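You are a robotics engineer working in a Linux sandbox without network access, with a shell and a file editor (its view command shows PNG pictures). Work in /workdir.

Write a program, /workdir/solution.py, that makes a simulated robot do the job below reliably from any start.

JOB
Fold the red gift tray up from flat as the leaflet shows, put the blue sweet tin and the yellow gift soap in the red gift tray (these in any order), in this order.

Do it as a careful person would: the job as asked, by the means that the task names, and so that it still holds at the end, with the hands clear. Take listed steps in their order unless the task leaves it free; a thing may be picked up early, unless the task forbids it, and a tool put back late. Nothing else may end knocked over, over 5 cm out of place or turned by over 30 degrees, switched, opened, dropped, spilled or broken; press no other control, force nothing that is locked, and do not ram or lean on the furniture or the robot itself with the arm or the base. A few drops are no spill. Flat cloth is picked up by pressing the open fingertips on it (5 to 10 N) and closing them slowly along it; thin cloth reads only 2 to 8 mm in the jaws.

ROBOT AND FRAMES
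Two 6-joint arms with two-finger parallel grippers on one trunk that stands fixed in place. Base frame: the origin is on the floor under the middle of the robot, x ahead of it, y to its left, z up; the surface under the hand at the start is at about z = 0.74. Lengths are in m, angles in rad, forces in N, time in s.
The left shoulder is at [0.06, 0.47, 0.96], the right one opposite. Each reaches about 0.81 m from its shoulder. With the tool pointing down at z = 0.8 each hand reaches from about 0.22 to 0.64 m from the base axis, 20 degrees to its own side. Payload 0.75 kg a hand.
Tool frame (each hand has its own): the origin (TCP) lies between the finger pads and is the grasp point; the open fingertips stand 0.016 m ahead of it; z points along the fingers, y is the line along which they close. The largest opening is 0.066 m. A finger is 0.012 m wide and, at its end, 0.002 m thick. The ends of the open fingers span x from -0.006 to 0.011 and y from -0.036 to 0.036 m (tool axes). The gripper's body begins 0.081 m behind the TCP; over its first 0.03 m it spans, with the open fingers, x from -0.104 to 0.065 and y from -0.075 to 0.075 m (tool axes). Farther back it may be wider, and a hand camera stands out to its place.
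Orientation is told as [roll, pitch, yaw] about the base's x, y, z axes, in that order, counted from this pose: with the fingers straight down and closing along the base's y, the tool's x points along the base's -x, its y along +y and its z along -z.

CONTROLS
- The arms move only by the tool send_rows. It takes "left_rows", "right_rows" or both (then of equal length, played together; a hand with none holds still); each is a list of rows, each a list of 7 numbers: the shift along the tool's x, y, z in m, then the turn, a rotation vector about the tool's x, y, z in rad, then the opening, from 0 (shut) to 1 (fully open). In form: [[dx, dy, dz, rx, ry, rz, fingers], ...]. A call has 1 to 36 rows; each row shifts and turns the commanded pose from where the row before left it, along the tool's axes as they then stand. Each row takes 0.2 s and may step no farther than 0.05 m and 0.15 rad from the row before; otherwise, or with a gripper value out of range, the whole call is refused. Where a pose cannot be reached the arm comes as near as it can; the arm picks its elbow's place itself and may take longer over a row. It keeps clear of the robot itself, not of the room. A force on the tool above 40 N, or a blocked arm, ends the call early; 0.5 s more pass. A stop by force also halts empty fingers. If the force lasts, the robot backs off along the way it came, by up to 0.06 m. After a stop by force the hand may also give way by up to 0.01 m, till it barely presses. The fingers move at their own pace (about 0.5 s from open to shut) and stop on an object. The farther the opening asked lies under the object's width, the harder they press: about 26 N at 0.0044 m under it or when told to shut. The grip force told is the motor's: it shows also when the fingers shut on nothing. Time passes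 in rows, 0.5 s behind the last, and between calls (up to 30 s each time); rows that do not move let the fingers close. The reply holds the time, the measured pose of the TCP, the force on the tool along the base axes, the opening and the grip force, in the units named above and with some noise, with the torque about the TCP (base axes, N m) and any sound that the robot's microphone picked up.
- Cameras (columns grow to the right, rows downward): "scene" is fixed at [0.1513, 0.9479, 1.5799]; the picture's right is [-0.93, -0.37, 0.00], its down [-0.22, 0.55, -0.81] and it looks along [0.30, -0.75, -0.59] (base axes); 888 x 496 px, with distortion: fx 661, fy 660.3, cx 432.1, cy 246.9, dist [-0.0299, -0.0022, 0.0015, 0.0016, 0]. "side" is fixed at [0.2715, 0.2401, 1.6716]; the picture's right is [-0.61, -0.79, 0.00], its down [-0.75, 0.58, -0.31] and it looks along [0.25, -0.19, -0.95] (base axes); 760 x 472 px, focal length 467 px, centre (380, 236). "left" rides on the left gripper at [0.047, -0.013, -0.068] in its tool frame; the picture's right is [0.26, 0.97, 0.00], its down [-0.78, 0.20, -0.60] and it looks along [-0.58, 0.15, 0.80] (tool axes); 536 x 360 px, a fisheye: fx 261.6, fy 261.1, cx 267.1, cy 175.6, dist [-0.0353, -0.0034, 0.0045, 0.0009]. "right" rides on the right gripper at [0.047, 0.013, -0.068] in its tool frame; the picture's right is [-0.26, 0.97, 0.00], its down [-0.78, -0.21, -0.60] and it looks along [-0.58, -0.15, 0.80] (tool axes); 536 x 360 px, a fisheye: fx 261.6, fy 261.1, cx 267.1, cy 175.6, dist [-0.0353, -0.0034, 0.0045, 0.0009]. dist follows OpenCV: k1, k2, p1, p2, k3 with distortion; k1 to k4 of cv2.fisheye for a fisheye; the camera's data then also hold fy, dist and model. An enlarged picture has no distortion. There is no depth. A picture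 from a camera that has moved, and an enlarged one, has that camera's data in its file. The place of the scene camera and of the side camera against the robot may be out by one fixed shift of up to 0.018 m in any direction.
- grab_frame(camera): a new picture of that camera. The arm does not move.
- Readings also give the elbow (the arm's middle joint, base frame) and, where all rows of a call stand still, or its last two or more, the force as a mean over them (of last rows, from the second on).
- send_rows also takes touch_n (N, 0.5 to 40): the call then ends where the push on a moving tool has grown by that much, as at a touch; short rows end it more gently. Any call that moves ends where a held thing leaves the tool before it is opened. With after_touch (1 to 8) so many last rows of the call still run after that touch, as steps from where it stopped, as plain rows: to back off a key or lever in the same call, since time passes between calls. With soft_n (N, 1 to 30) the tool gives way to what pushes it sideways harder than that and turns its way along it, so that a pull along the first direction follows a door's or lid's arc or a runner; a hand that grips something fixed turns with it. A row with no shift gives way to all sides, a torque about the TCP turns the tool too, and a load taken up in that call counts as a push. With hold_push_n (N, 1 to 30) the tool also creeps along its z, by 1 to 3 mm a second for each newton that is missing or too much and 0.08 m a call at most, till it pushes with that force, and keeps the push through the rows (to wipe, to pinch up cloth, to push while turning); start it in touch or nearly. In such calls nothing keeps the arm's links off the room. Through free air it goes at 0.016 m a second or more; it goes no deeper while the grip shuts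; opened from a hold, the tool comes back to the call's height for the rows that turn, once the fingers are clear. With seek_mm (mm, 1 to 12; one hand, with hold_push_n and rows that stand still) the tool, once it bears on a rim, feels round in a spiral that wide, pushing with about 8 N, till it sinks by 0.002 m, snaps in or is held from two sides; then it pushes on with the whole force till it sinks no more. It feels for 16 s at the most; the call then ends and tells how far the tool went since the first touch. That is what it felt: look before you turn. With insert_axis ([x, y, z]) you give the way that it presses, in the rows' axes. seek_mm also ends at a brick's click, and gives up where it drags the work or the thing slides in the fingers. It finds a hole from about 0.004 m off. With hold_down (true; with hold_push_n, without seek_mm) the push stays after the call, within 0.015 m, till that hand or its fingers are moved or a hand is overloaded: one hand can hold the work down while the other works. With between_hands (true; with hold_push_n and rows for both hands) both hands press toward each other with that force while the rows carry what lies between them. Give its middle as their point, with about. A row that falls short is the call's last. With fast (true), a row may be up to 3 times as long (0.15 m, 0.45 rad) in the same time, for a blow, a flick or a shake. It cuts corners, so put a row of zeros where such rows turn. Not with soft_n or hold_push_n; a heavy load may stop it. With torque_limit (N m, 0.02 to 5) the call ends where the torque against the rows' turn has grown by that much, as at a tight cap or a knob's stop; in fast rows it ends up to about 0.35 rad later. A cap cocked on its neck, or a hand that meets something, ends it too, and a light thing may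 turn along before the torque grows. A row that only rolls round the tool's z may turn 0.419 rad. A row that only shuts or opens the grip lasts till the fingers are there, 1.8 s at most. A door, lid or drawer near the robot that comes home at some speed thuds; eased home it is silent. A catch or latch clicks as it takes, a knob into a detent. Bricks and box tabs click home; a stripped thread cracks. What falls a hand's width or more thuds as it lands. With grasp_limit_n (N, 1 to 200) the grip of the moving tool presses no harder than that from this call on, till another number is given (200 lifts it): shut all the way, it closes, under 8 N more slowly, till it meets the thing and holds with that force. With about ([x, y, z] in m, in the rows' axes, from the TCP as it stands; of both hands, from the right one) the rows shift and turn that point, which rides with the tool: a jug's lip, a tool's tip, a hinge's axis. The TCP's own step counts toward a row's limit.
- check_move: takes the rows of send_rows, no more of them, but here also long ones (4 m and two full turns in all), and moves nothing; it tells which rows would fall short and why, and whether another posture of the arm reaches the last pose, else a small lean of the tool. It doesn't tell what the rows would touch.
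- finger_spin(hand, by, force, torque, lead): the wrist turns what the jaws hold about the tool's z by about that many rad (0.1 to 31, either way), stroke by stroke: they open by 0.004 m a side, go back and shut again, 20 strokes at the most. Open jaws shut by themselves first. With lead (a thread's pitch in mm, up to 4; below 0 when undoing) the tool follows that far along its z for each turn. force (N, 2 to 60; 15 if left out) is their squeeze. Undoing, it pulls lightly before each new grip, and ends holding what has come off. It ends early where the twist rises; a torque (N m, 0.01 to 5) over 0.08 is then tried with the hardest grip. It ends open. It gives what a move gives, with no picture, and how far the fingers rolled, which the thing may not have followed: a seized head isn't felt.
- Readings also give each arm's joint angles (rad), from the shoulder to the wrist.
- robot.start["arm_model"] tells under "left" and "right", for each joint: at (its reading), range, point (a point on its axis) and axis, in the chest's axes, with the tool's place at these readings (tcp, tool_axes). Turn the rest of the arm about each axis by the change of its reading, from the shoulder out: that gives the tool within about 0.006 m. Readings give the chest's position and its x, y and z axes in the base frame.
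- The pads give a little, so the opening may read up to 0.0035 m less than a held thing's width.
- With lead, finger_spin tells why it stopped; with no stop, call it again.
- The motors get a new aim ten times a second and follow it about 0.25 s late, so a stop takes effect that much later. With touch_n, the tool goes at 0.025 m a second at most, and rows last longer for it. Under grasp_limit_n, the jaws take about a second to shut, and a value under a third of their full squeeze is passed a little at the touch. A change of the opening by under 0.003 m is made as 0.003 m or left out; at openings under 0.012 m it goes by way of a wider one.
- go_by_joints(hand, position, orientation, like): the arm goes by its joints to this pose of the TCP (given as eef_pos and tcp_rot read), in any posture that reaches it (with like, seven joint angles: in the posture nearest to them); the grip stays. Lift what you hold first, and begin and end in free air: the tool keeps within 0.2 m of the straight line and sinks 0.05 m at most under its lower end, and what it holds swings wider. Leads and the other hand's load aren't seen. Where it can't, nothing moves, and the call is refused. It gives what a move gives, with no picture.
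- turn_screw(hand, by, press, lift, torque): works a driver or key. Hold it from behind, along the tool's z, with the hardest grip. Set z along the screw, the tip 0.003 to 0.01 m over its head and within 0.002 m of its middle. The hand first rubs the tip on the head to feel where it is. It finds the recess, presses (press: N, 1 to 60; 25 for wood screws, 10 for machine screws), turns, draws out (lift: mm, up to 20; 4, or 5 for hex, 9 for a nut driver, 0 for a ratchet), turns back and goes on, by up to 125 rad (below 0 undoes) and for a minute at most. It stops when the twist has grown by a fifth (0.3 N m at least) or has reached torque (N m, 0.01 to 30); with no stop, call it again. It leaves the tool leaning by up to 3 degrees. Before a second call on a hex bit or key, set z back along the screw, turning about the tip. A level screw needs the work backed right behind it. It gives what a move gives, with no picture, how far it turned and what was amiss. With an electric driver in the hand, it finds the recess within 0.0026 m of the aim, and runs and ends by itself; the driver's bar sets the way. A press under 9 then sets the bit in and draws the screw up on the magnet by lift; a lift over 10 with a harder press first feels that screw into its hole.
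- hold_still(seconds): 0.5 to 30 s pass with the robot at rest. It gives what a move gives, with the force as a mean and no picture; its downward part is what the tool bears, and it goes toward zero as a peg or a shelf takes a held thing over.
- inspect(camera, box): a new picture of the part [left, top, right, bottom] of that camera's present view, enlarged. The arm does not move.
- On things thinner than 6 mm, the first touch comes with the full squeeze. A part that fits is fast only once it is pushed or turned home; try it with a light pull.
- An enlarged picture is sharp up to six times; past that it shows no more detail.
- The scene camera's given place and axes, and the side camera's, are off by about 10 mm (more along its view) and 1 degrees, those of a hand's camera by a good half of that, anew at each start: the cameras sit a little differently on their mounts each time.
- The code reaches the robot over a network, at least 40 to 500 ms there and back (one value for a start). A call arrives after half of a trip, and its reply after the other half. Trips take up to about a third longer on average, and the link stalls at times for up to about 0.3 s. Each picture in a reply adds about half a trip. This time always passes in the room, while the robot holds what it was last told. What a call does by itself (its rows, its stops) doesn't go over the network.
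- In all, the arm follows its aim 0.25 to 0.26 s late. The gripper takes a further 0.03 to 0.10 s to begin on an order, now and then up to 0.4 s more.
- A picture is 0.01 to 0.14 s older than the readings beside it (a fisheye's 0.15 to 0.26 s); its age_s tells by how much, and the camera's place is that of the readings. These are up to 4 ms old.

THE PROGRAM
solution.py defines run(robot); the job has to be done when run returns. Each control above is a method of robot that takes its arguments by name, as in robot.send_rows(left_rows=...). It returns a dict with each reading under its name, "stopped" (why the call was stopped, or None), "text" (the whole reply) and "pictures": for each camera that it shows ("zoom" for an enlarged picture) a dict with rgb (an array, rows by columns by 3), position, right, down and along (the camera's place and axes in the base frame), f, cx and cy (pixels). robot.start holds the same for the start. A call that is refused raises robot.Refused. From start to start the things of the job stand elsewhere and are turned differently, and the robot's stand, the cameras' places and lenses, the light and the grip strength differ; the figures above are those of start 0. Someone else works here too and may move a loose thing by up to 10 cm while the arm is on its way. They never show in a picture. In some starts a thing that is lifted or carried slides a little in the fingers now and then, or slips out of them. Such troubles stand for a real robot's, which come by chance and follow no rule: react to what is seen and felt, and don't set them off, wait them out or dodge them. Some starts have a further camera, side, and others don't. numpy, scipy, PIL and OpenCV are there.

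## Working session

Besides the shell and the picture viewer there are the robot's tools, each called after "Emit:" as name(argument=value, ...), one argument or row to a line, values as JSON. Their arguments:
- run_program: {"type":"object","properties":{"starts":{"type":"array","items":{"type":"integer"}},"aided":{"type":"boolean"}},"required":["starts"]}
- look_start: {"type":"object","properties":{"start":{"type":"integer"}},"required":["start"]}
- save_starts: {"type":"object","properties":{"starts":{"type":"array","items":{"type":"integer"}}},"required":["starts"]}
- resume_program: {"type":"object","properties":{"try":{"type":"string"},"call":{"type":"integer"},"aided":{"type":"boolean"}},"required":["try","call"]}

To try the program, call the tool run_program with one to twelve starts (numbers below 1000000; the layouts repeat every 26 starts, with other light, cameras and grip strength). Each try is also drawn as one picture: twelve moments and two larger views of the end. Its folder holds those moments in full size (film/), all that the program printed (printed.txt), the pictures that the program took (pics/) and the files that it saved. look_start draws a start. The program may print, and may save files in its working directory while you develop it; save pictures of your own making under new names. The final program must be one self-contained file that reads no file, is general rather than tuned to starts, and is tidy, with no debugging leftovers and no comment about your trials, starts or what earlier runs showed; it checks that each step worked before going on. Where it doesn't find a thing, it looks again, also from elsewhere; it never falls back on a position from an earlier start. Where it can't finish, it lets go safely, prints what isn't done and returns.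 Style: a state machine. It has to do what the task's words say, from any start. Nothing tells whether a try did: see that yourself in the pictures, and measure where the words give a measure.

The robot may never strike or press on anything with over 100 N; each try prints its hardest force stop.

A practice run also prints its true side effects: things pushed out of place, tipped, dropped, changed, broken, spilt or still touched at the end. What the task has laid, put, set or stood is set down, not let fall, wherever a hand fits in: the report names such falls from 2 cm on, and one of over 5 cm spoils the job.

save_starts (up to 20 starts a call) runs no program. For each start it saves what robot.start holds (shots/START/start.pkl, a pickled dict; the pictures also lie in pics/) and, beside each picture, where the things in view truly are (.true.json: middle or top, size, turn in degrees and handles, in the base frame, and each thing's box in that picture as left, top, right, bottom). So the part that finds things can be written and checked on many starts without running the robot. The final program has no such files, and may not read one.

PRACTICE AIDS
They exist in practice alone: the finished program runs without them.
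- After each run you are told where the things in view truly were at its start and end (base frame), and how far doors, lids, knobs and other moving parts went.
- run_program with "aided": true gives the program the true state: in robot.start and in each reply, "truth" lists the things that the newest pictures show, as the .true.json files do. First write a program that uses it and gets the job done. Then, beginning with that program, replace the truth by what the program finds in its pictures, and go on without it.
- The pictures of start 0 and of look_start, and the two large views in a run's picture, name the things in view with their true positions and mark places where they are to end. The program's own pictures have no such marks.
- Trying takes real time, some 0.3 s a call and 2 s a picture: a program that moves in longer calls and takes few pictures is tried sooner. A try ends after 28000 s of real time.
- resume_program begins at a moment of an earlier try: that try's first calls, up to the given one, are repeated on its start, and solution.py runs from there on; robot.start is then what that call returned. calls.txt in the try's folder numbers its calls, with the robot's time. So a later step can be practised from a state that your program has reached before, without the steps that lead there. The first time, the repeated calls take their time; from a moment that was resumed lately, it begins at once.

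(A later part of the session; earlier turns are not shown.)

View /workdir/pics/a.png

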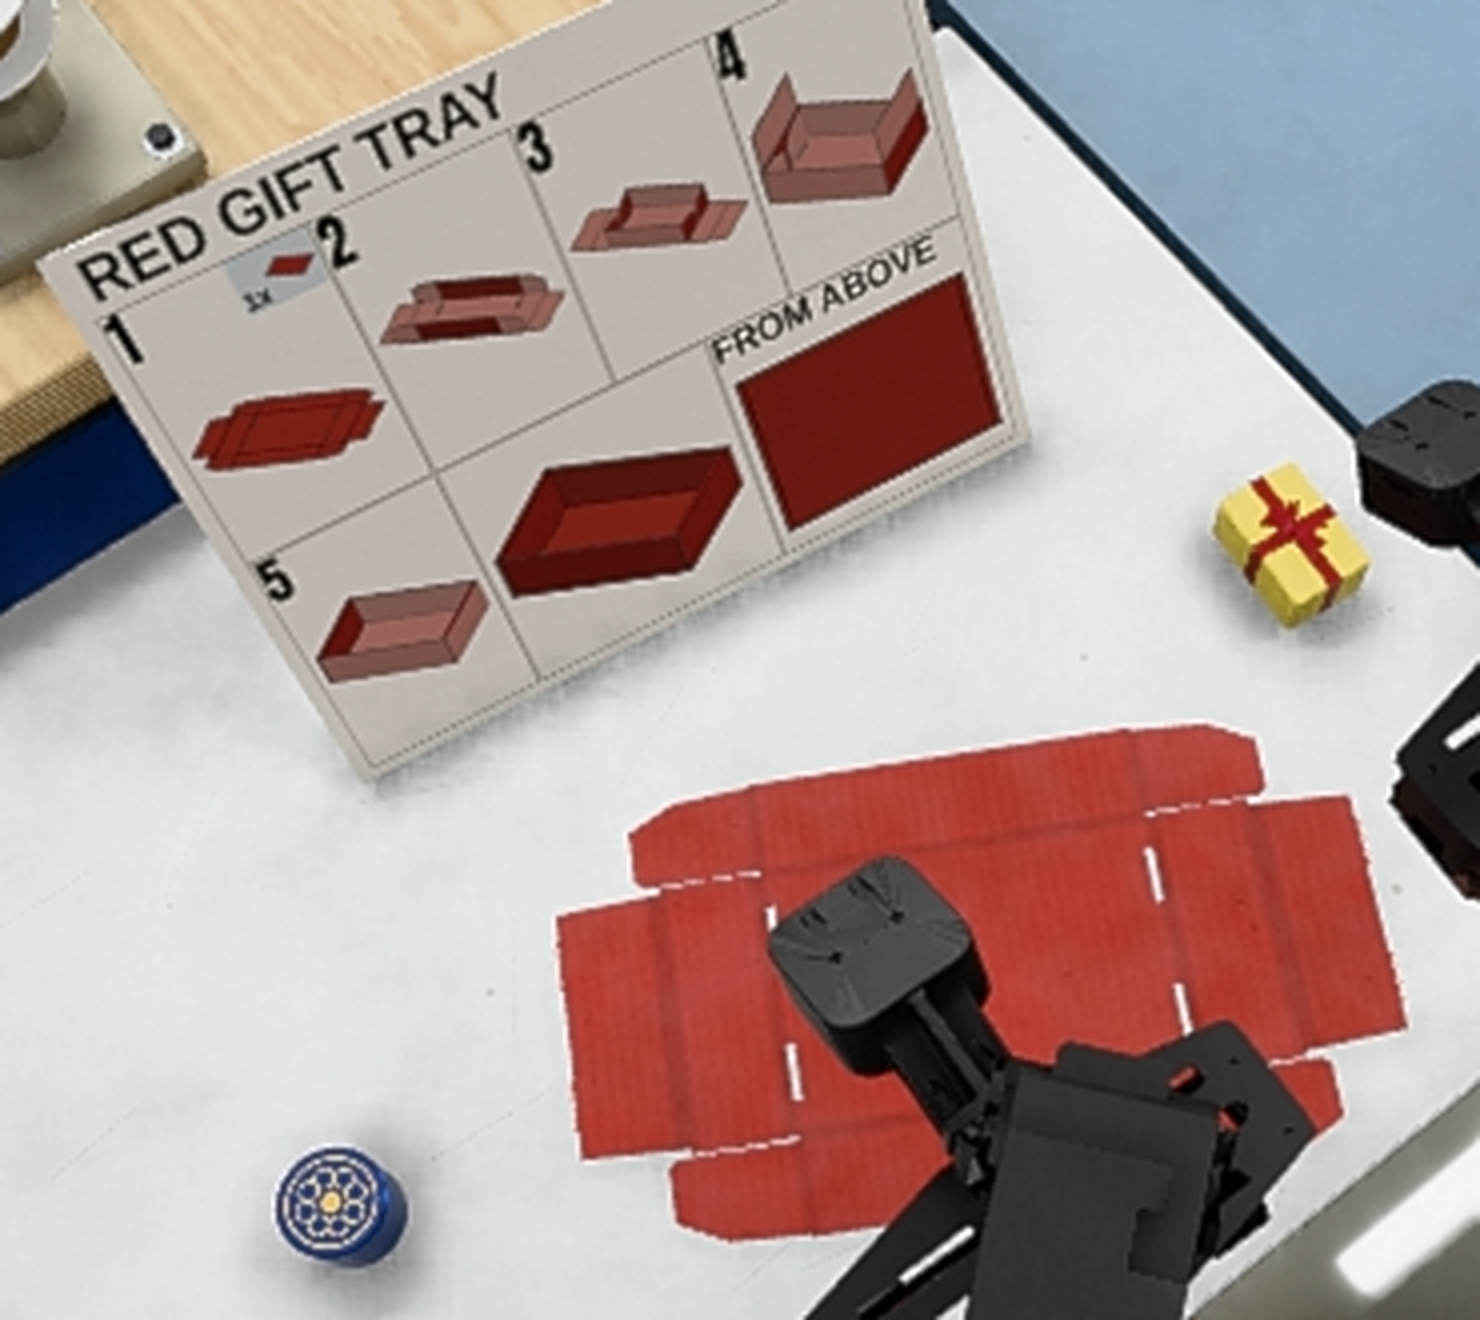

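View /workdir/pics/m0.png

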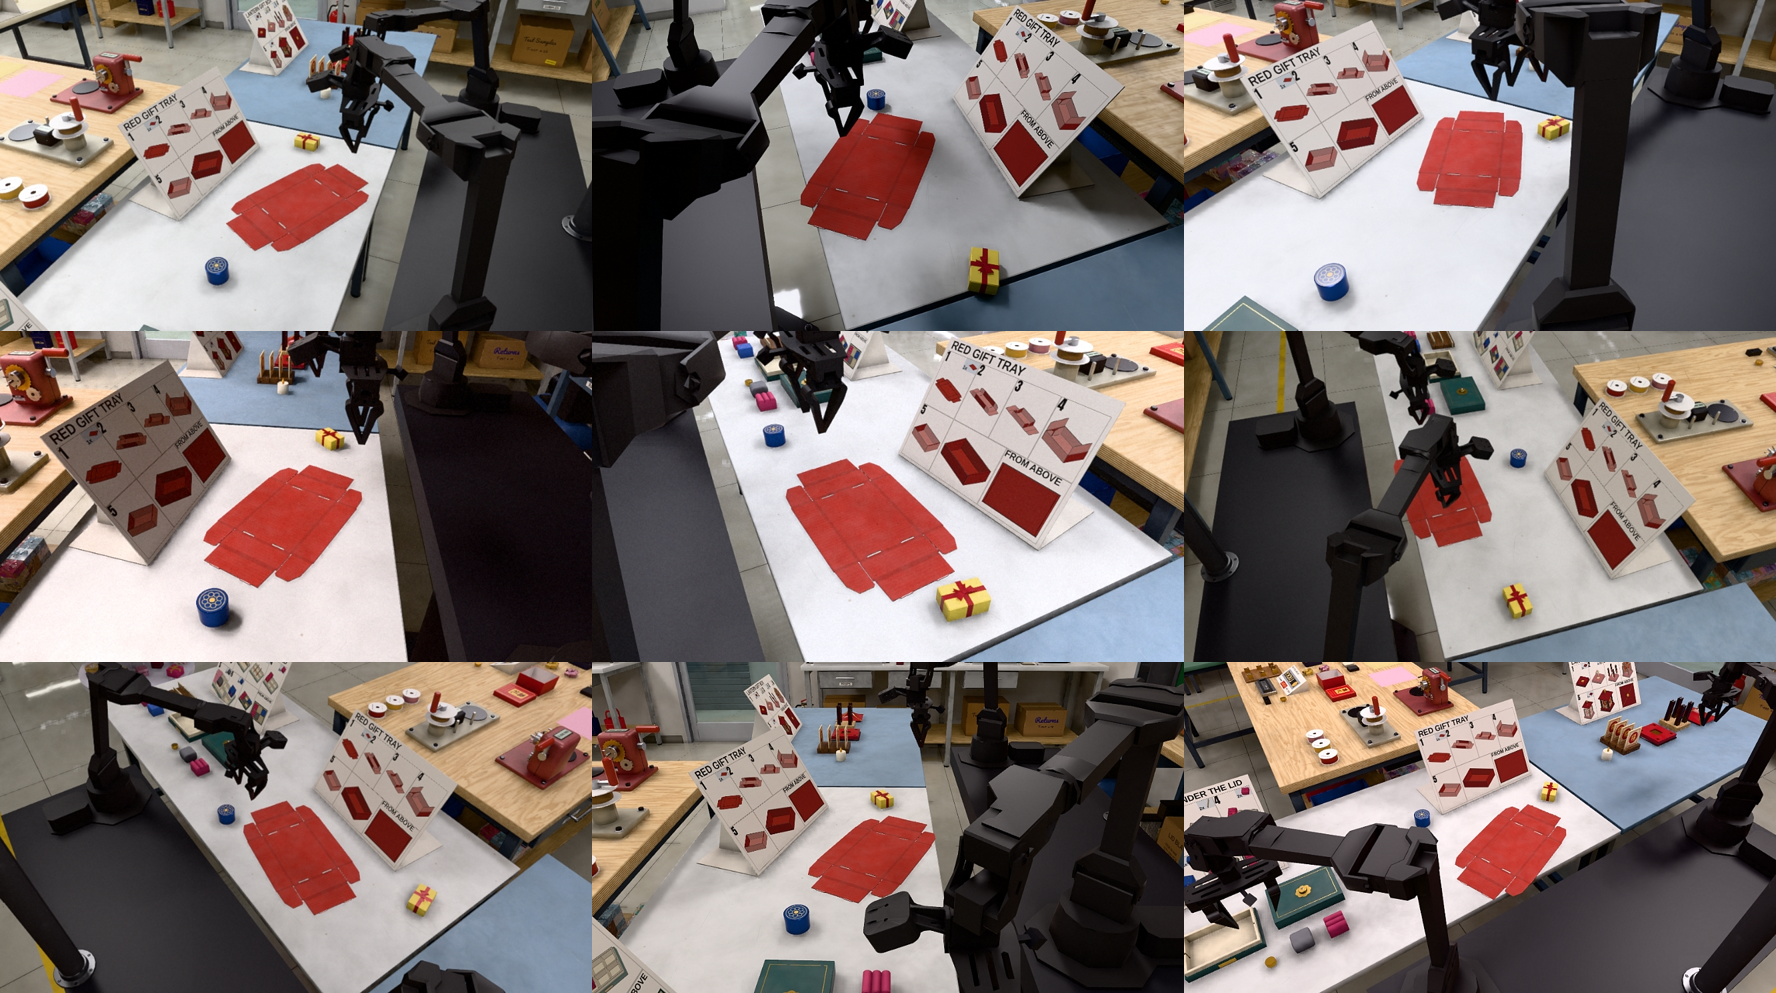

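View /workdir/pics/m1.png

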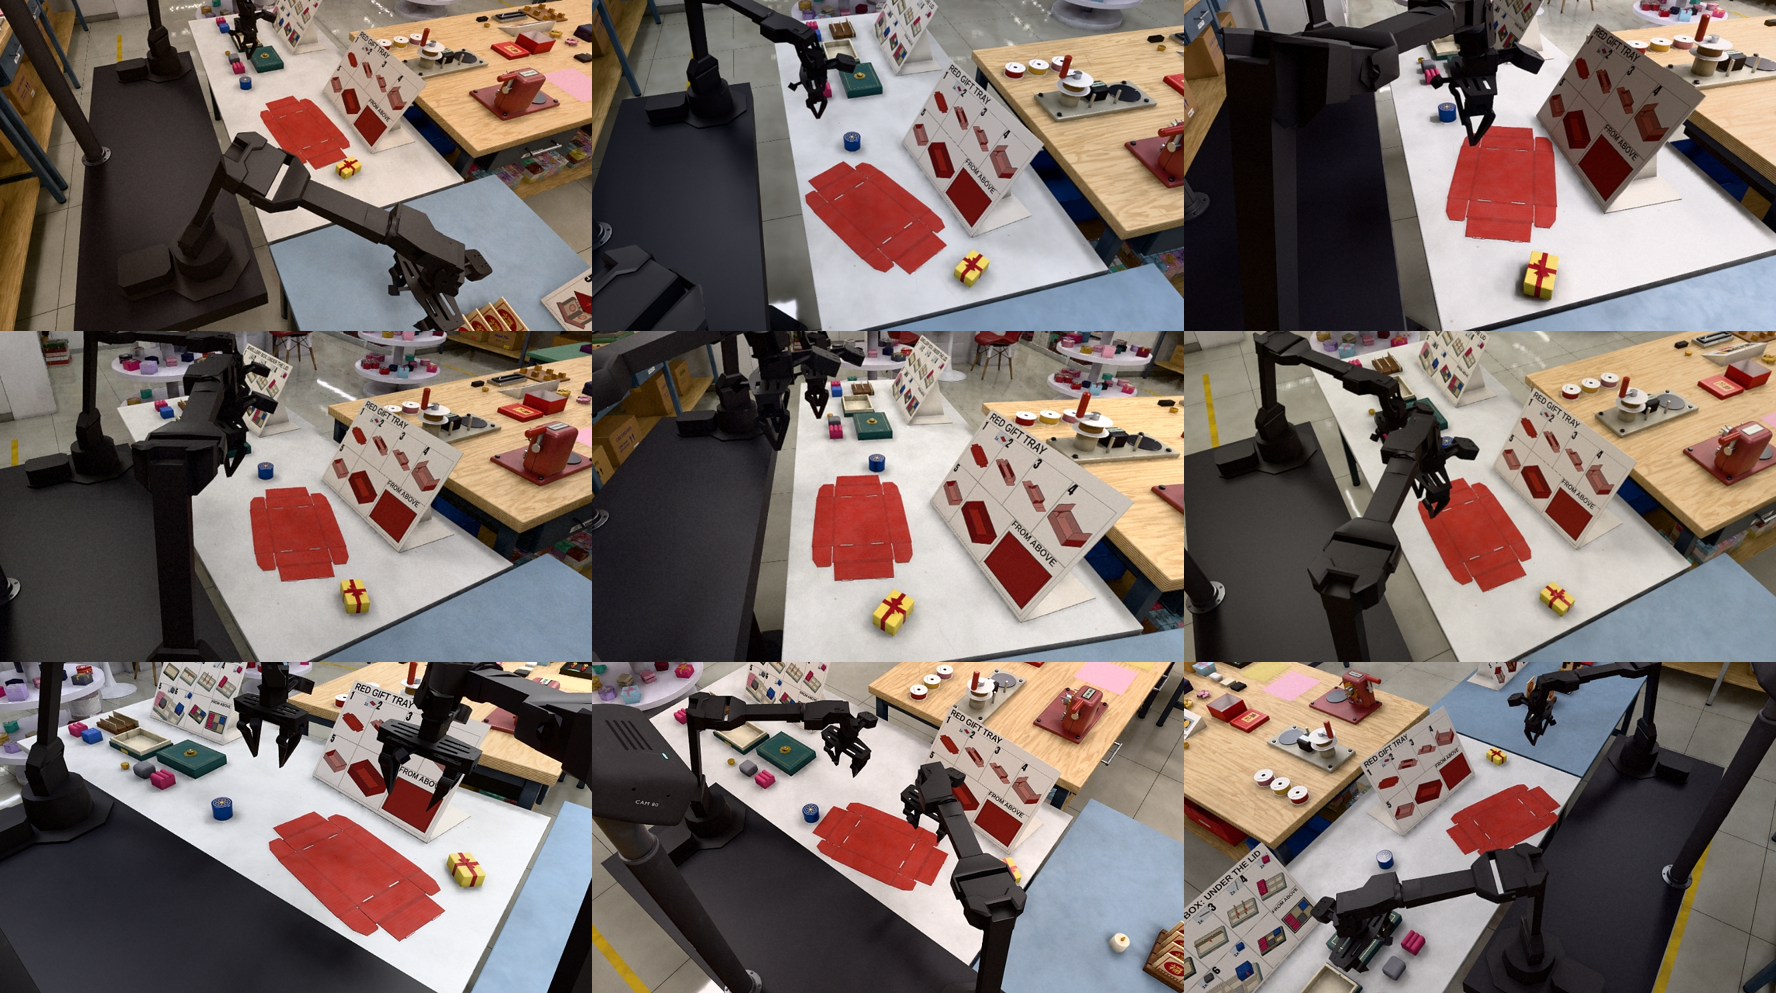

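```bash
cd /workdir; cat > solution.py <<'EOF'
import numpy as np
from PIL import Image
def run(robot):
    print(dir(robot))
    for name,cam,box in [('leaf1','scene',[500,10,660,170]),('leaf2','scene',[640,50,800,210]),('leaf3','scene',[450,120,760,330]),('end1','scene',[360,280,560,410]),('end2','scene',[280,180,480,300]),('edge','scene',[390,350,490,410])]:
        r=robot.inspect(camera=cam,box=box)
        print({k:v for k,v in r.items() if k!='pictures'})
        for c,p in r['pictures'].items():
            print(c,{a:(b.shape if a=='rgb' else b) for a,b in p.items()})
            Image.fromarray(p['rgb']).save(name+'.png')
EOF
```

```text
(no output)
```

Emit:
run_program(
  starts=[4],
  aided=true,
)

```text
start 4: the program ran to its end; ended at 3 s after 6 calls; force stops 0; side effects: none; picture: runs/003_start4/film.png
truly, at the start (base frame, m): red gift tray middle [0.444, -0.026, 0.741], turned -85.0 degrees; blue sweet tin middle [0.352, 0.346, 0.76], turned 5.0 degrees; red gift tray inside top [0.448, -0.025, 0.742], turned -85.0 degrees; yellow gift soap middle [0.5, -0.3, 0.756], turned 172.0 degrees; red gift tray left inner wall middle [0.427, 0.162, 0.741], turned to 0.0 degrees (shut 90.0, open 0.0); red gift tray left wall top middle [0.429, 0.134, 0.741], turned to 0.0 degrees (shut 90.0, open 0.0); red gift tray left outer wall middle [0.432, 0.106, 0.741], turned to 0.0 degrees (shut 90.0, open 0.0); red gift tray left front ear middle [0.336, 0.1, 0.741], turned to 0.0 degrees (shut 90.0, open 0.0); red gift tray left back ear middle [0.527, 0.118, 0.741], turned to 0.0 degrees (shut 90.0, open 0.0); red gift tray right front ear middle [0.361, -0.169, 0.741], turned to 0.0 degrees (shut 90.0, open 0.0); red gift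 tray front wall middle [0.347, -0.034, 0.741], turned to 0.0 degrees (shut 90.0, open 0.0); red gift tray right outer wall middle [0.456, -0.157, 0.741], turned to 0.0 degrees (shut 90.0, open 0.0); red gift tray right wall top middle [0.459, -0.185, 0.741], turned to 0.0 degrees (shut 90.0, open 0.0); red gift tray right inner wall middle [0.462, -0.213, 0.741], turned to 0.0 degrees (shut 90.0, open 0.0); red gift tray back wall middle [0.541, -0.017, 0.741], turned to 0.0 degrees (shut 90.0, open 0.0); red gift tray right back ear middle [0.552, -0.151, 0.741], turned to 0.0 degrees (shut 90.0, open 0.0)
truly, at the end (base frame, m): red gift tray middle [0.444, -0.026, 0.741], turned -85.0 degrees; blue sweet tin middle [0.352, 0.346, 0.76], turned 5.0 degrees; red gift tray inside top [0.448, -0.025, 0.742], turned -85.0 degrees; yellow gift soap middle [0.5, -0.3, 0.756], turned 172.0 degrees; red gift tray left inner wall middle [0.427, 0.162, 0.741], turned to 0.0 degrees (shut 90.0, open 0.0); red gift tray left wall top middle [0.429, 0.134, 0.741], turned to 0.0 degrees (shut 90.0, open 0.0); red gift tray left outer wall middle [0.432, 0.106, 0.741], turned to 0.0 degrees (shut 90.0, open 0.0); red gift tray left front ear middle [0.336, 0.1, 0.741], turned to 0.0 degrees (shut 90.0, open 0.0); red gift tray left back ear middle [0.527, 0.118, 0.741], turned to 0.0 degrees (shut 90.0, open 0.0); red gift tray right front ear middle [0.361, -0.169, 0.741], turned to 0.0 degrees (shut 90.0, open 0.0); red gift tray front wall middle [0.347, -0.034, 0.741], turned to 0.0 degrees (shut 90.0, open 0.0); red gift tray right outer wall middle [0.456, -0.157, 0.741], turned to 0.0 degrees (shut 90.0, open 0.0); red gift tray right wall top middle [0.459, -0.185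, 0.741], turned to 0.0 degrees (shut 90.0, open 0.0); red gift tray right inner wall middle [0.462, -0.213, 0.741], turned to 0.0 degrees (shut 90.0, open 0.0); red gift tray back wall middle [0.541, -0.017, 0.741], turned to 0.0 degrees (shut 90.0, open 0.0); red gift tray right back ear middle [0.552, -0.151, 0.741], turned to 0.0 degrees (shut 90.0, open 0.0)
truly, parts that move: red gift tray left inner wall turns from 90 (shut) to 0 (open) degrees: 0 at the start, 0 to 0 on the way, 0 at the end; red gift tray left wall top turns from 90 (shut) to 0 (open) degrees: 0 at the start, 0 to 0 on the way, 0 at the end; red gift tray left outer wall turns from 90 (shut) to 0 (open) degrees: 0 at the start, 0 to 0 on the way, 0 at the end; red gift tray left front ear turns from 90 (shut) to 0 (open) degrees: 0 at the start, 0 to 0 on the way, 0 at the end; red gift tray left back ear turns from 90 (shut) to 0 (open) degrees: 0 at the start, 0 to 0 on the way, 0 at the end; red gift tray right front ear turns from 90 (shut) to 0 (open) degrees: 0 at the start, 0 to 0 on the way, 0 at the end; red gift tray front wall turns from 90 (shut) to 0 (open) degrees: 0 at the start, 0 to 0 on the way, 0 at the end; red gift tray right outer wall turns from 90 (shut) to 0 (open) degrees: 0 at the start, 0 to 0 on the way, 0 at the end
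ntre': [0.429, 0.134, 0.741], 'moves': 'turns', 'axis': [1.0, 0.09, 0.0], 'pivot': [0.43, 0.132, 0.741], 'now': 0.0, 'shut_open': [90.0, 0.0]}, {'name': 'red gift tray left outer wall', 'centre': [0.432, 0.106, 0.741], 'moves': 'turns', 'axis': [1.0, 0.09, 0.0], 'pivot': [0.434, 0.08, 0.741], 'now': 0.0, 'shut_open': [90.0, 0.0]}, {'name': 'red gift tray left front ear', 'centre': [0.336, 0.1, 0.741], 'handles': [[0.338, 0.128, 0.741]], 'moves': 'turns', 'axis': [1.0, 0.09, 0.0], 'pivot': [0.337, 0.068, 0.741], 'now': 0.0, 'shut_open': [90.0, 0.0]}, {'name': 'red gift tray left back ear', 'centre': [0.527, 0.118, 0.741], 'handles': [[0.52, 0.145, 0.741]], 'moves': 'turns', 'axis': [1.0, 0.09, 0.0], 'pivot': [0.532, 0.086, 0.741], 'now': 0.0, 'shut_open': [90.0, 0.0]}, {'name': 'red gift tray right front ear', 'centre': [0.361, -0.169, 0.741], 'handles': [[0.368, -0.196, 0.741]], 'moves': 'turns', 'axis': [-1.0, -0.09, 0.0], 'pivot': [0.357, -0.137, 0.741], 'now': 0.0, 'shut_open': [90.0, 0.0]}, {'name': 'red gift tray front wall', 'centre': [0.347, -0.034, 0.741], 'moves': 'turns', 'axis': [-0.09, 1.0, 0.0], 'pivot': [0.373, -0.032, 0.741], 'now': 0.0, 'shut_open': [90.0, 0.0]}, {'name': 'red gift tray right outer wall', 'centre': [0.456, -0.157, 0.741], 'moves': 'turns', 'axis': [-1.0, -0.09, 0.0], 'pivot': [0.454, -0.131, 0.741], 'now': 0.0, 'shut_open': [90.0, 0.0]}, {'name': 'red gift tray right wall top', 'centre': [0.459, -0.185, 0.741], 'moves': 'turns', 'axis': [-1.0, -0.09, 0.0], 'pivot': [0.459, -0.183, 0.741], 'now': 0.0, 'shut_open': [90.0, 0.0]}, {'name': 'red gift tray right inner wall', 'centre': [0.462, -0.213, 0.741], 'handles': [[0.463, -0.231, 0.741]], 'moves': 'turns', 'axis': [-1.0, -0.09, 0.0], 'pivot': [0.459, -0.187, 0.741], 'now': 0.0, 'shut_open':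 [90.0, 0.0]}, {'name': 'red gift tray back wall', 'centre': [0.541, -0.017, 0.741], 'moves': 'turns', 'axis': [0.09, -1.0, 0.0], 'pivot': [0.515, -0.019, 0.741], 'now': 0.0, 'shut_open': [90.0, 0.0]}, {'name': 'red gift tray right back ear', 'centre': [0.552, -0.151, 0.741], 'handles': [[0.55, -0.179, 0.741]], 'moves': 'turns', 'axis': [-1.0, -0.09, 0.0], 'pivot': [0.551, -0.119, 0.741], 'now': 0.0, 'shut_open': [90.0, 0.0]}]}
zoom {'position': array([ 0.1793, -0.6632,  1.3569]), 'right': array([ 0.9068, -0.4215,  0.    ]), 'down': array([-0.2576, -0.5541, -0.7916]), 'along': array([ 0.3337,  0.7178, -0.611 ]), 'f': 5473.2, 'cx': 378.8, 'cy': -854.7, 'age_s': 0.03, 'rgb': (498, 888, 3)}
```

```bash
cd /workdir; ls -R runs/003_start4 | head -60; cat runs/003_start4/calls.txt; head -c 1500 runs/003_start4/printed.txt
```

```text
runs/003_start4:
calls.txt
edge.png
end1.png
end2.png
film
film.png
leaf1.png
leaf2.png
leaf3.png
pics
printed.txt
solution.py

runs/003_start4/film:
00_0s.png
01_0s.png
02_0s.png
03_0s.png
04_0s.png
05_0s.png
06_3s.png
07_3s.png
08_3s.png
09_3s.png
10_3s.png
11_3s.png

runs/003_start4/pics:
000_left.json
000_left.png
000_right.json
000_right.png
000_scene.json
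000_scene.png
000_side.json
000_side.png
001_zoom.json
001_zoom.png
002_zoom.json
002_zoom.png
003_zoom.json
003_zoom.png
004_zoom.json
004_zoom.png
005_zoom.json
005_zoom.png
006_zoom.json
006_zoom.png
1 0.1 s inspect
2 0.6 s inspect
3 1.1 s inspect
4 1.5 s inspect
5 2.0 s inspect
6 2.5 s inspect
['Refused', '__class__', '__delattr__', '__dict__', '__dir__', '__doc__', '__eq__', '__firstlineno__', '__format__', '__ge__', '__getattr__', '__getattribute__', '__getstate__', '__gt__', '__hash__', '__init__', '__init_subclass__', '__le__', '__lt__', '__module__', '__ne__', '__new__', '__reduce__', '__reduce_ex__', '__repr__', '__setattr__', '__sizeof__', '__static_attributes__', '__str__', '__subclasshook__', '__weakref__', '_answer', '_n', 'start']
{'stopped': None, 'text': '3.07 times; it has an f, cx and cy of its own', '3.07 times; it has an f, cx and cy of its own': '', 'truth': [{'name': 'red gift tray', 'centre': [0.444, -0.026, 0.741], 'size': [0.211, 0.142, 0.002], 'yaw': -85.0, 'tilt': 0, 'foot_top_z': [0.74, 0.742]}, {'name': 'blue sweet tin', 'centre': [0.352, 0.346, 0.76], 'size': [0.054, 0.054, 0.04], 'yaw': 5.0, 'tilt': 0, 'foot_top_z': [0.74, 0.78]}, {'name': 'red gift tray inside', 'top': [0.448, -0.025, 0.742], 'size': [0.172, 0.116], 'yaw': -85.0}, {'name': 'yellow gift soap', 'centre': [0.5, -0.3, 0.756], 'size': [0.075, 0.05, 0.032], 'yaw': 172.0, 'tilt': 0, 'foot_top_z': [0.74, 0.772]}, {'name': 'red gift tray left inner wall', 'centre': [0.427, 0.162, 0.741], 'handles': [[0.425, 0.18, 0.741]], 'moves': 'turns', 'axis': [1.0, 0.09, 0.0], 'pivot': [0.429, 0.136, 0.741], 'now': 0.0, 'shut_open': [90.0, 0.0]}, {'name': 'red gift tray left wall top', 'centre': [0.429, 0.134, 0.741], 'moves': 'turns', 'axis': [1.0, 0.09, 0.0], 'pivot': [0.43, 0.132, 0.741]
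```

View /workdir/runs/003_start4/film.png

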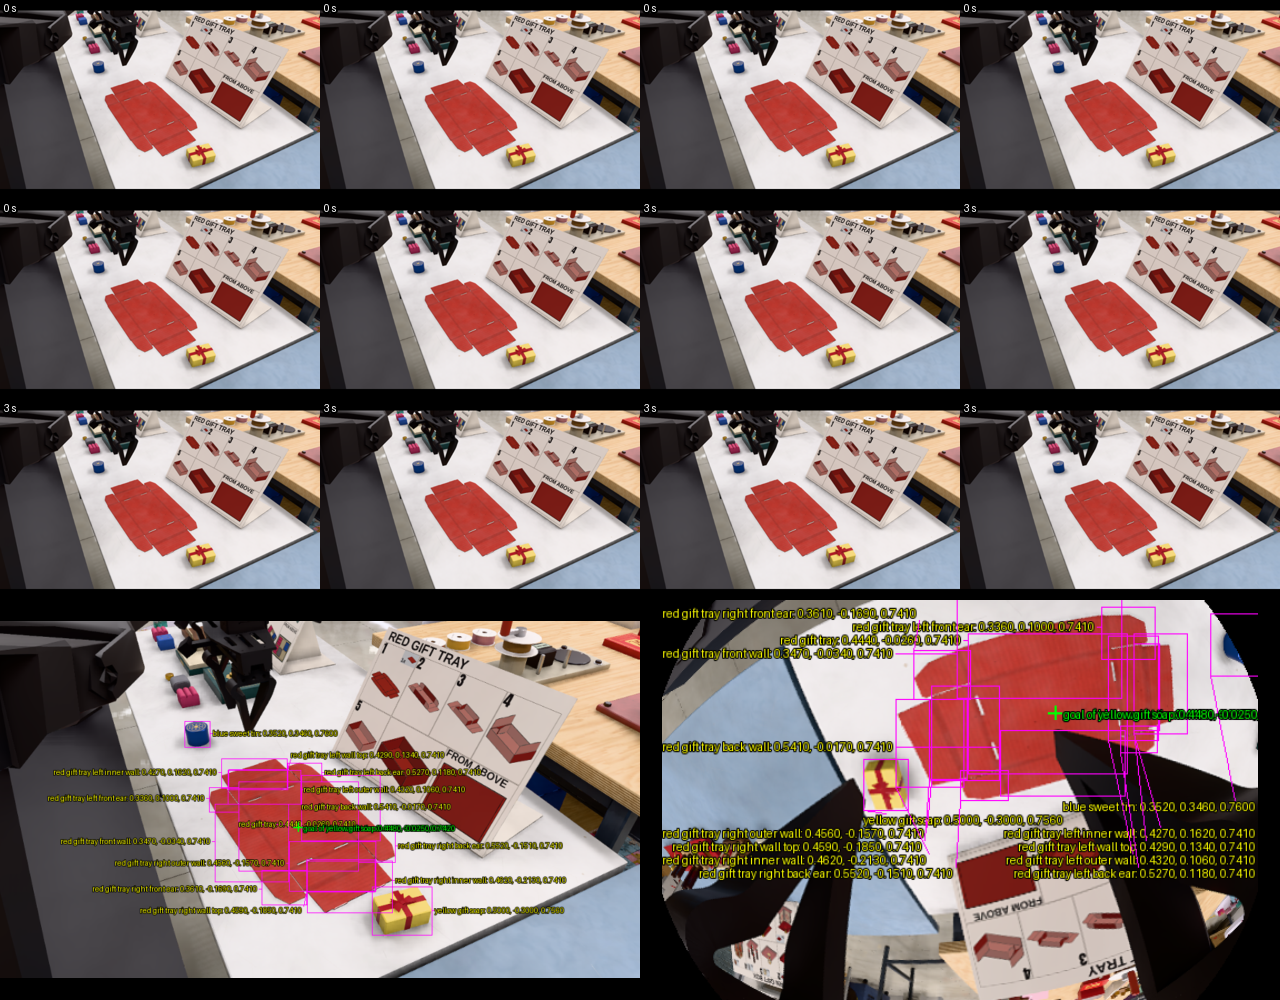

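```bash
cd /workdir; python3 -c "
from PIL import Image
ims=[Image.open(f'runs/003_start4/{n}.png') for n in ['leaf1','leaf2','leaf3','end1','end2','edge']]
W=Image.new('RGB',(888*2,498*3))
for i,m in enumerate(ims): print(m.size); W.paste(m,(888*(i%2),498*(i//2)))
W.save('pics/a.png')"
```

```text
(888, 498)
(888, 498)
(888, 498)
(888, 498)
(888, 498)
(888, 498)
```

View /workdir/pics/a.png

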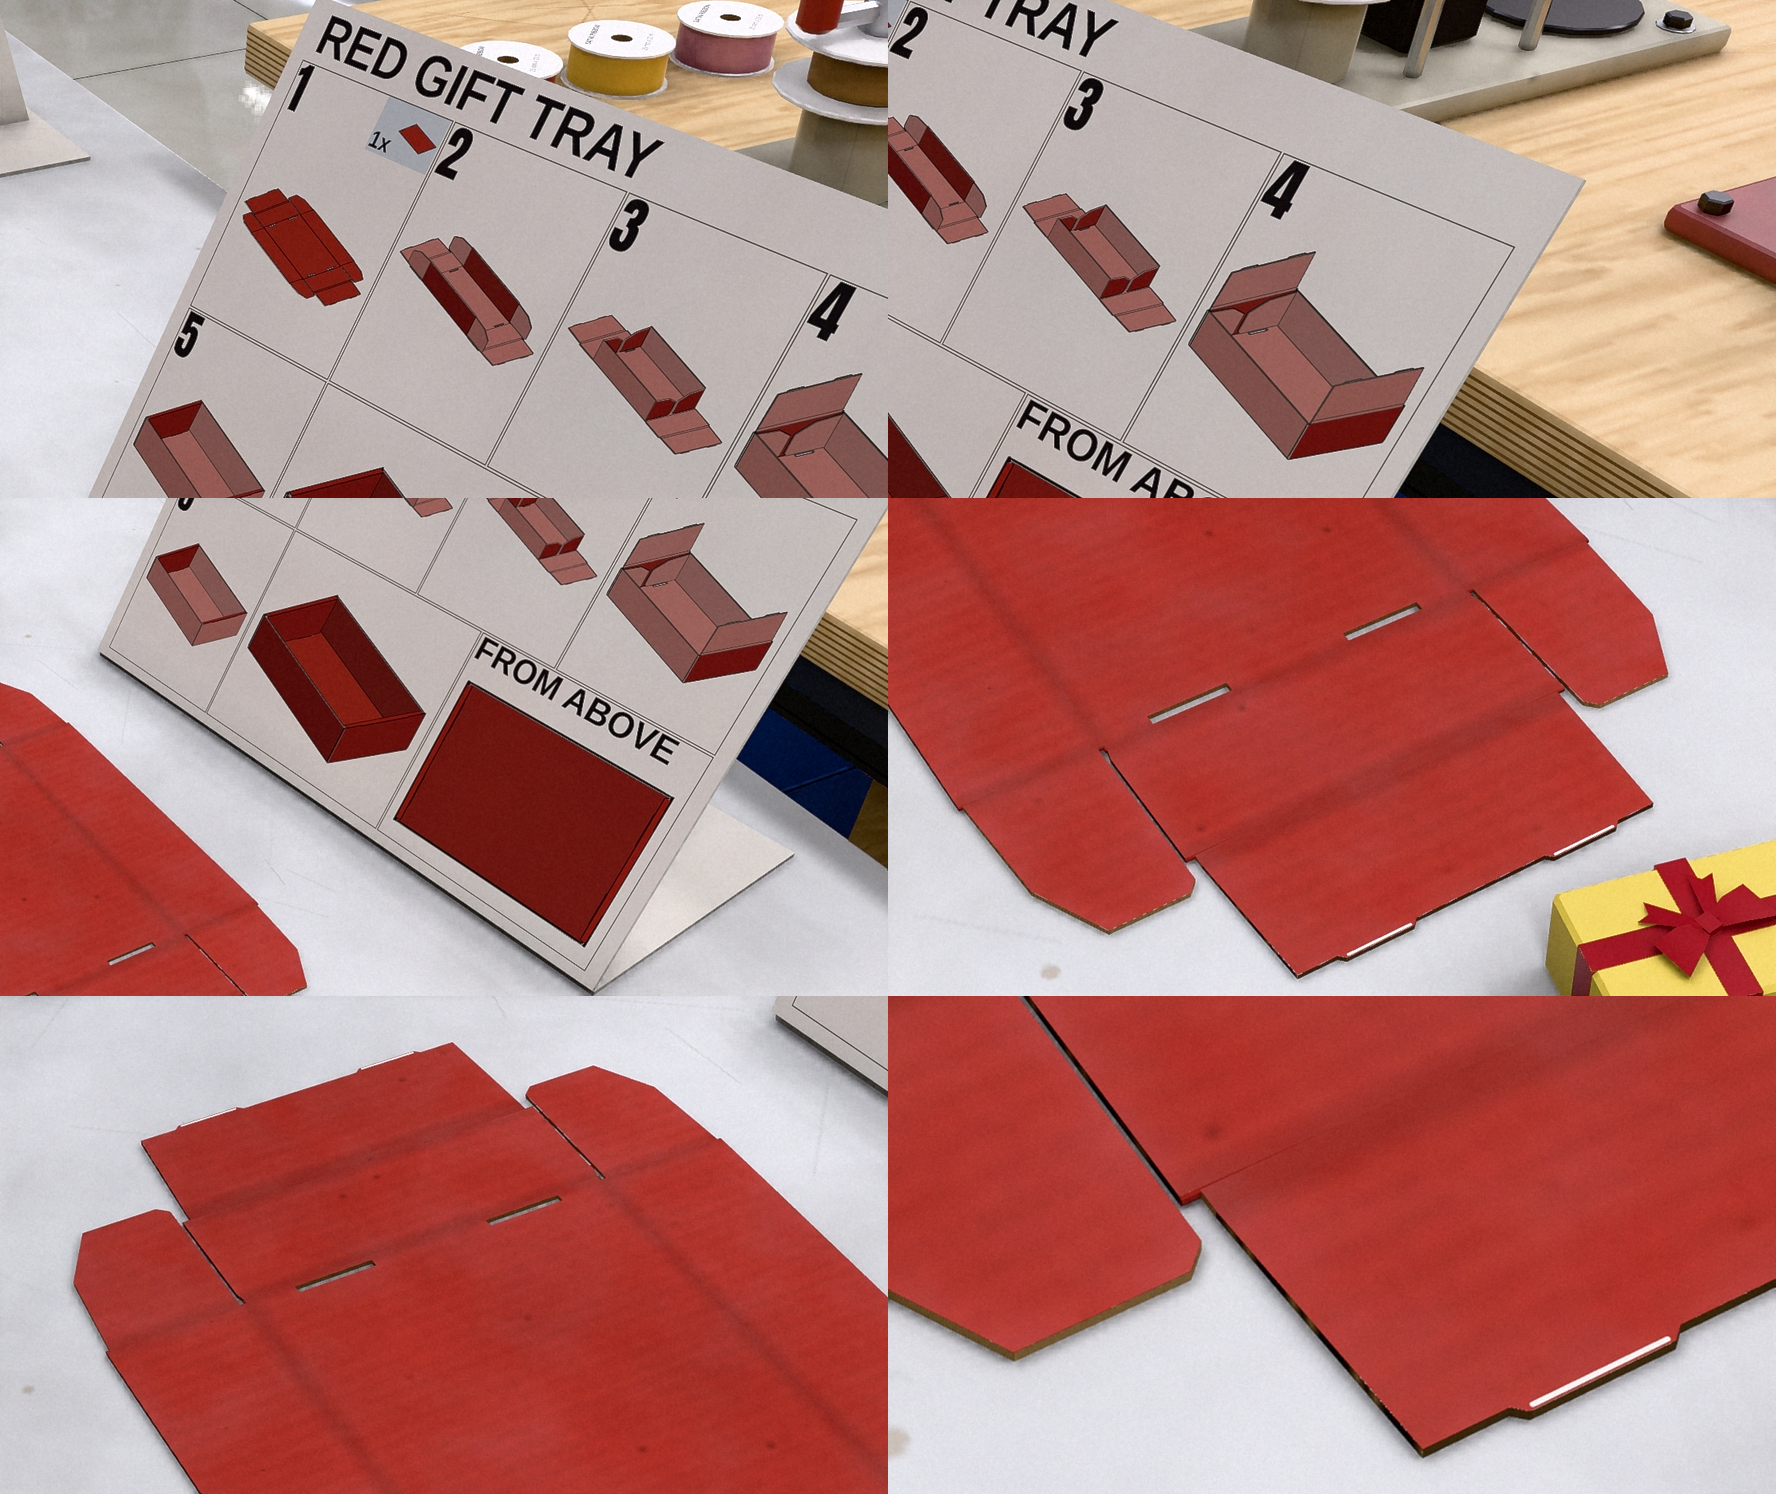

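```bash
mkdir -p /workdir/dev; cd /workdir/dev; cat > lib0.py <<'EOF'
import numpy as np, cv2, pickle, time
from scipy.spatial.transform import Rotation as Rot
from PIL import Image
np.set_printoptions(precision=4, suppress=True, linewidth=200)
R0=np.diag([-1.,1.,-1.])
def rpy2R(r): return Rot.from_euler('xyz',r).as_matrix()@R0
def R2rpy(R): return Rot.from_matrix(R@R0).as_euler('xyz')
def rv(v): return Rot.from_rotvec(v).as_matrix()
def logR(R): return Rot.from_matrix(R).as_rotvec()
def unit(v): v=np.asarray(v,float); return v/np.linalg.norm(v)
def frame(z,y):
    z=unit(z); y=np.asarray(y,float); y=unit(y-z*(y@z)); return np.column_stack([np.cross(y,z),y,z])
class Bot:
    def __init__(s,robot):
        s.r=robot; s.last=robot.start; s.cmd={}; s.n=0; s.truth=robot.start.get('truth')
        for h in ('left','right'):
            s.cmd[h]=[*s.meas(h),min(1,s.last[h+'_gripper_width']/0.066)]
    def meas(s,h): return np.array(s.last[h+'_eef_pos']),rpy2R(s.last[h+'_tcp_rot'])
    def rows(s,h,wps,ns):
        p,R,g=s.cmd[h]; out=[]
        for (p1,R1,g1),n in zip(wps,ns):
            p1=np.asarray(p1,float); w=logR(R.T@R1)/n; d=(p1-p)/n; g0=g
            for i in range(n):
                out.append([*(R.T@d),*w,g0+(g1-g0)*(i+1)/n]); R=R@rv(w)
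            p,g=p1,g1
        return [[float(x) for x in r] for r in out],[p,R,g]
    def go(s,left=None,right=None,step=0.03,turn=0.12,**kw):
        W={h:w for h,w in (('left',left),('right',right)) if w is not None}
        W={h:(w if isinstance(w,list) else [w]) for h,w in W.items()}
        K=len(next(iter(W.values()))); ns=[1]*K
        for h,w in W.items():
            p,R,g=s.cmd[h]
            for k,(p1,R1,g1) in enumerate(w):
                ns[k]=max(ns[k],int(np.ceil(np.linalg.norm(np.array(p1)-p)/step-1e-6)),int(np.ceil(np.linalg.norm(logR(R.T@R1))/turn-1e-6))); p,R=np.array(p1),R1
        rows={}
        for h,w in W.items(): rows[h],s.cmd[h]=s.rows(h,w,ns)
        for i in range(0,sum(ns),36):
            s.last=s.r.send_rows(**{h+'_rows':r[i:i+36] for h,r in rows.items()},**kw); s.n+=1
            if s.last.get('truth'): s.truth=s.last['truth']
            if s.last['stopped']: print('STOPPED',s.last['stopped']); break
        return s.last
    def show(s,tag=''):
        o=f"[{s.n}] {tag} t={s.last['time_s']}"
        for h in ('left','right'):
            p,R=s.meas(h)
            o+=f"\n    {h[0]} p={p} err={(p-s.cmd[h][0])*1000} rerr={np.degrees(logR(R@s.cmd[h][1].T)).round(1)} F={s.last[h+'_contact_force']} w={s.last[h+'_gripper_width']}"
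        print(o)
EOF
cat > e1.py <<'EOF'
def run(robot):
    b=Bot(robot)
    b.show('start')
    t=time.time()
    r=b.go(left=([0.42,0.15,0.85],rpy2R([0,0,0]),1.0),right=([0.42,-0.15,0.85],rpy2R([0,0,1.57]),0.0))
    print(time.time()-t, r['text'], list(r.keys()), list(r.get('pictures',{}).keys()))
    b.show('a')
    for i in range(3):
        b.go(left=tuple(b.cmd['left']),right=tuple(b.cmd['right'])); b.show('still')
    for cam in ('scene','side','left','right'):
        t=time.time(); r=robot.grab_frame(camera=cam); print(cam,time.time()-t,r['text'],list(r.keys()))
    for h in ('left','right'):
      for cam in ('scene','side'):
        P=robot.start['pictures'][cam]; d=b.meas(h)[0]+[0,0,0.03]-P['position']; z=d@P['along']; u=P['cx']+P['f']*(d@P['right'])/z; v=P['cy']+P['f']*(d@P['down'])/z
        r=robot.inspect(camera=cam,box=[int(u-110),int(v-62),int(u+110),int(v+62)])
    for k in range(5):
        b.go(left=(b.cmd['left'][0]+[0,0,-0.002],b.cmd['left'][1],1.0),right=(b.cmd['right'][0]+[0.002,0,0],b.cmd['right'][1],0.0)); b.show('small')
    for k in range(8):
        b.go(left=(b.cmd['left'][0]+[0,0,0.002],b.cmd['left'][1],1.0),right=(b.cmd['right'][0]+[-0.002,0,0],b.cmd['right'][1],0.0)); b.show('small back')
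    r=robot.check_move(left_rows=[[0,-0.4,0,0,0,0,1]]); print(r)
    r=robot.inspect(camera='right',box=[180,100,356,220]); print(r['text'],{k:v for k,v in r['pictures']['zoom'].items() if k!='rgb'})
EOF
cat lib0.py e1.py > ../solution.py
```

```text
(no output)
```

Emit:
run_program(
  starts=[4],
  aided=true,
)

```text
start 4: the program ran to its end; ended at 17 s after 27 calls; force stops 0; side effects: none; picture: runs/004_start4/film.png
truly, at the start (base frame, m): red gift tray middle [0.444, -0.026, 0.741], turned -85.0 degrees; blue sweet tin middle [0.352, 0.346, 0.76], turned 5.0 degrees; red gift tray inside top [0.448, -0.025, 0.742], turned -85.0 degrees; yellow gift soap middle [0.5, -0.3, 0.756], turned 172.0 degrees; red gift tray left inner wall middle [0.427, 0.162, 0.741], turned to 0.0 degrees (shut 90.0, open 0.0); red gift tray left wall top middle [0.429, 0.134, 0.741], turned to 0.0 degrees (shut 90.0, open 0.0); red gift tray left outer wall middle [0.432, 0.106, 0.741], turned to 0.0 degrees (shut 90.0, open 0.0); red gift tray left front ear middle [0.336, 0.1, 0.741], turned to 0.0 degrees (shut 90.0, open 0.0); red gift tray left back ear middle [0.527, 0.118, 0.741], turned to 0.0 degrees (shut 90.0, open 0.0); red gift tray right front ear middle [0.361, -0.169, 0.741], turned to 0.0 degrees (shut 90.0, open 0.0); red gift tray front wall middle [0.347, -0.034, 0.741], turned to 0.0 degrees (shut 90.0, open 0.0); red gift tray right outer wall middle [0.456, -0.157, 0.741], turned to 0.0 degrees (shut 90.0, open 0.0); red gift tray right wall top middle [0.459, -0.185, 0.741], turned to 0.0 degrees (shut 90.0, open 0.0); red gift tray right inner wall middle [0.462, -0.213, 0.741], turned to 0.0 degrees (shut 90.0,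 open 0.0); red gift tray back wall middle [0.541, -0.017, 0.741], turned to 0.0 degrees (shut 90.0, open 0.0); red gift tray right back ear middle [0.552, -0.151, 0.741], turned to 0.0 degrees (shut 90.0, open 0.0)
truly, at the end (base frame, m): red gift tray middle [0.444, -0.026, 0.741], turned -85.0 degrees; blue sweet tin middle [0.352, 0.346, 0.76], turned 5.0 degrees; red gift tray inside top [0.448, -0.025, 0.742], turned -85.0 degrees; yellow gift soap middle [0.5, -0.3, 0.756], turned 172.0 degrees; red gift tray left inner wall middle [0.427, 0.162, 0.741], turned to 0.0 degrees (shut 90.0, open 0.0); red gift tray left wall top middle [0.429, 0.134, 0.741], turned to 0.0 degrees (shut 90.0, open 0.0); red gift tray right outer wall middle [0.456, -0.157, 0.741], turned to 0.0 degrees (shut 90.0, open 0.0); red gift tray right front ear middle [0.361, -0.169, 0.741], turned to 0.0 degrees (shut 90.0, open 0.0); red gift tray right wall top middle [0.459, -0.185, 0.741], turned to 0.0 degrees (shut 90.0, open 0.0); red gift tray left outer wall middle [0.432, 0.106, 0.741], turned to 0.0 degrees (shut 90.0, open 0.0); red gift tray right inner wall middle [0.462, -0.213, 0.741], turned to 0.0 degrees (shut 90.0, open 0.0); red gift tray left front ear middle [0.336, 0.1, 0.741], turned to 0.0 degrees (shut 90.0, open 0.0); red gift tray left back ear middle [0.527, 0.118, 0.741], turned to 0.0 degrees (shut 90.0, open 0.0); red gift tray front wall middle [0.347, -0.034, 0.741], turned to 0.0 degrees (shut 90.0, open 0.0); red gift tray right back ear middle [0.552, -0.151, 0.741], turned to 0.0 degrees (shut 90.0, open 0.0); red gift tray back wall middle [0.541, -0.017, 0.741], turned to 0.0 degrees (shut 90.0, open 0.0)
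truly, parts that move: red gift tray left inner wall turns from 90 (shut) to 0 (open) degrees: 0 at the start, 0 to 0 on the way, 0 at the end; red gift tray left wall top turns from 90 (shut) to 0 (open) degrees: 0 at the start, 0 to 0 on the way, 0 at the end; red gift tray left outer wall turns from 90 (shut) to 0 (open) degrees: 0 at the start, 0 to 0 on the way, 0 at the end; red gift tray left front ear turns from 90 (shut) to 0 (open) degrees: 0 at the start, 0 to 0 on the way, 0 at the end; red gift tray left back ear turns from 90 (shut) to 0 (open) degrees: 0 at the start, 0 to 0 on the way, 0 at the end; red gift tray right front ear turns from 90 (shut) to 0 (open) degrees: 0 at the start, 0 to 0 on the way, 0 at the end; red gift tray front wall turns from 90 (shut) to 0 (open) degrees: 0 at the start, 0 to 0 on the way, 0 at the end; red gift tray right outer wall turns from 90 (shut) to 0 (open) degrees: 0 at the start, 0 to 0 on the way, 0 at the end
moves': 'turns', 'axis': [1.0, 0.09, 0.0], 'pivot': [0.43, 0.132, 0.741], 'now': 0.0, 'shut_open': [90.0, 0.0]}, {'name': 'red gift tray right outer wall', 'centre': [0.456, -0.157, 0.741], 'moves': 'turns', 'axis': [-1.0, -0.09, 0.0], 'pivot': [0.454, -0.131, 0.741], 'now': 0.0, 'shut_open': [90.0, 0.0]}, {'name': 'red gift tray right front ear', 'centre': [0.361, -0.169, 0.741], 'handles': [[0.368, -0.196, 0.741]], 'moves': 'turns', 'axis': [-1.0, -0.09, 0.0], 'pivot': [0.357, -0.137, 0.741], 'now': 0.0, 'shut_open': [90.0, 0.0]}, {'name': 'red gift tray right wall top', 'centre': [0.459, -0.185, 0.741], 'moves': 'turns', 'axis': [-1.0, -0.09, 0.0], 'pivot': [0.459, -0.183, 0.741], 'now': 0.0, 'shut_open': [90.0, 0.0]}, {'name': 'red gift tray left outer wall', 'centre': [0.432, 0.106, 0.741], 'moves': 'turns',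 'axis': [1.0, 0.09, 0.0], 'pivot': [0.434, 0.08, 0.741], 'now': 0.0, 'shut_open': [90.0, 0.0]}, {'name': 'red gift tray right inner wall', 'centre': [0.462, -0.213, 0.741], 'handles': [[0.463, -0.231, 0.741]], 'moves': 'turns', 'axis': [-1.0, -0.09, 0.0], 'pivot': [0.459, -0.187, 0.741], 'now': 0.0, 'shut_open': [90.0, 0.0]}, {'name': 'red gift tray left front ear', 'centre': [0.336, 0.1, 0.741], 'handles': [[0.338, 0.128, 0.741]], 'moves': 'turns', 'axis': [1.0, 0.09, 0.0], 'pivot': [0.337, 0.068, 0.741], 'now': 0.0, 'shut_open': [90.0, 0.0]}, {'name': 'red gift tray left back ear', 'centre': [0.527, 0.118, 0.741], 'handles': [[0.52, 0.145, 0.741]], 'moves': 'turns', 'axis': [1.0, 0.09, 0.0], 'pivot': [0.532, 0.086, 0.741], 'now': 0.0, 'shut_open': [90.0, 0.0]}, {'name': 'red gift tray front wall', 'centre': [0.347, -0.034, 0.741], 'moves': 'turns', 'axis': [-0.09, 1.0, 0.0], 'pivot': [0.373, -0.032, 0.741], 'now': 0.0, 'shut_open': [90.0, 0.0]}, {'name': 'red gift tray right back ear', 'centre': [0.552, -0.151, 0.741], 'handles': [[0.55, -0.179, 0.741]], 'moves': 'turns', 'axis': [-1.0, -0.09, 0.0], 'pivot': [0.551, -0.119, 0.741], 'now': 0.0, 'shut_open': [90.0, 0.0]}, {'name': 'red gift tray back wall', 'centre': [0.541, -0.017, 0.741], 'moves': 'turns', 'axis': [0.09, -1.0, 0.0], 'pivot': [0.515, -0.019, 0.741], 'now': 0.0, 'shut_open': [90.0, 0.0]}], 'pictures': {}}
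2.82 times; it has an f, cx and cy of its own {'position': array([ 0.401 , -0.197 ,  0.9106]), 'right': array([-0.9665,  0.2559,  0.0155]), 'down': array([0.2166, 0.7828, 0.5834]), 'along': array([ 0.1371,  0.5672, -0.812 ]), 'f': 737.4, 'cx': 264.8, 'cy': 316.8, 'age_s': 0.218}
```

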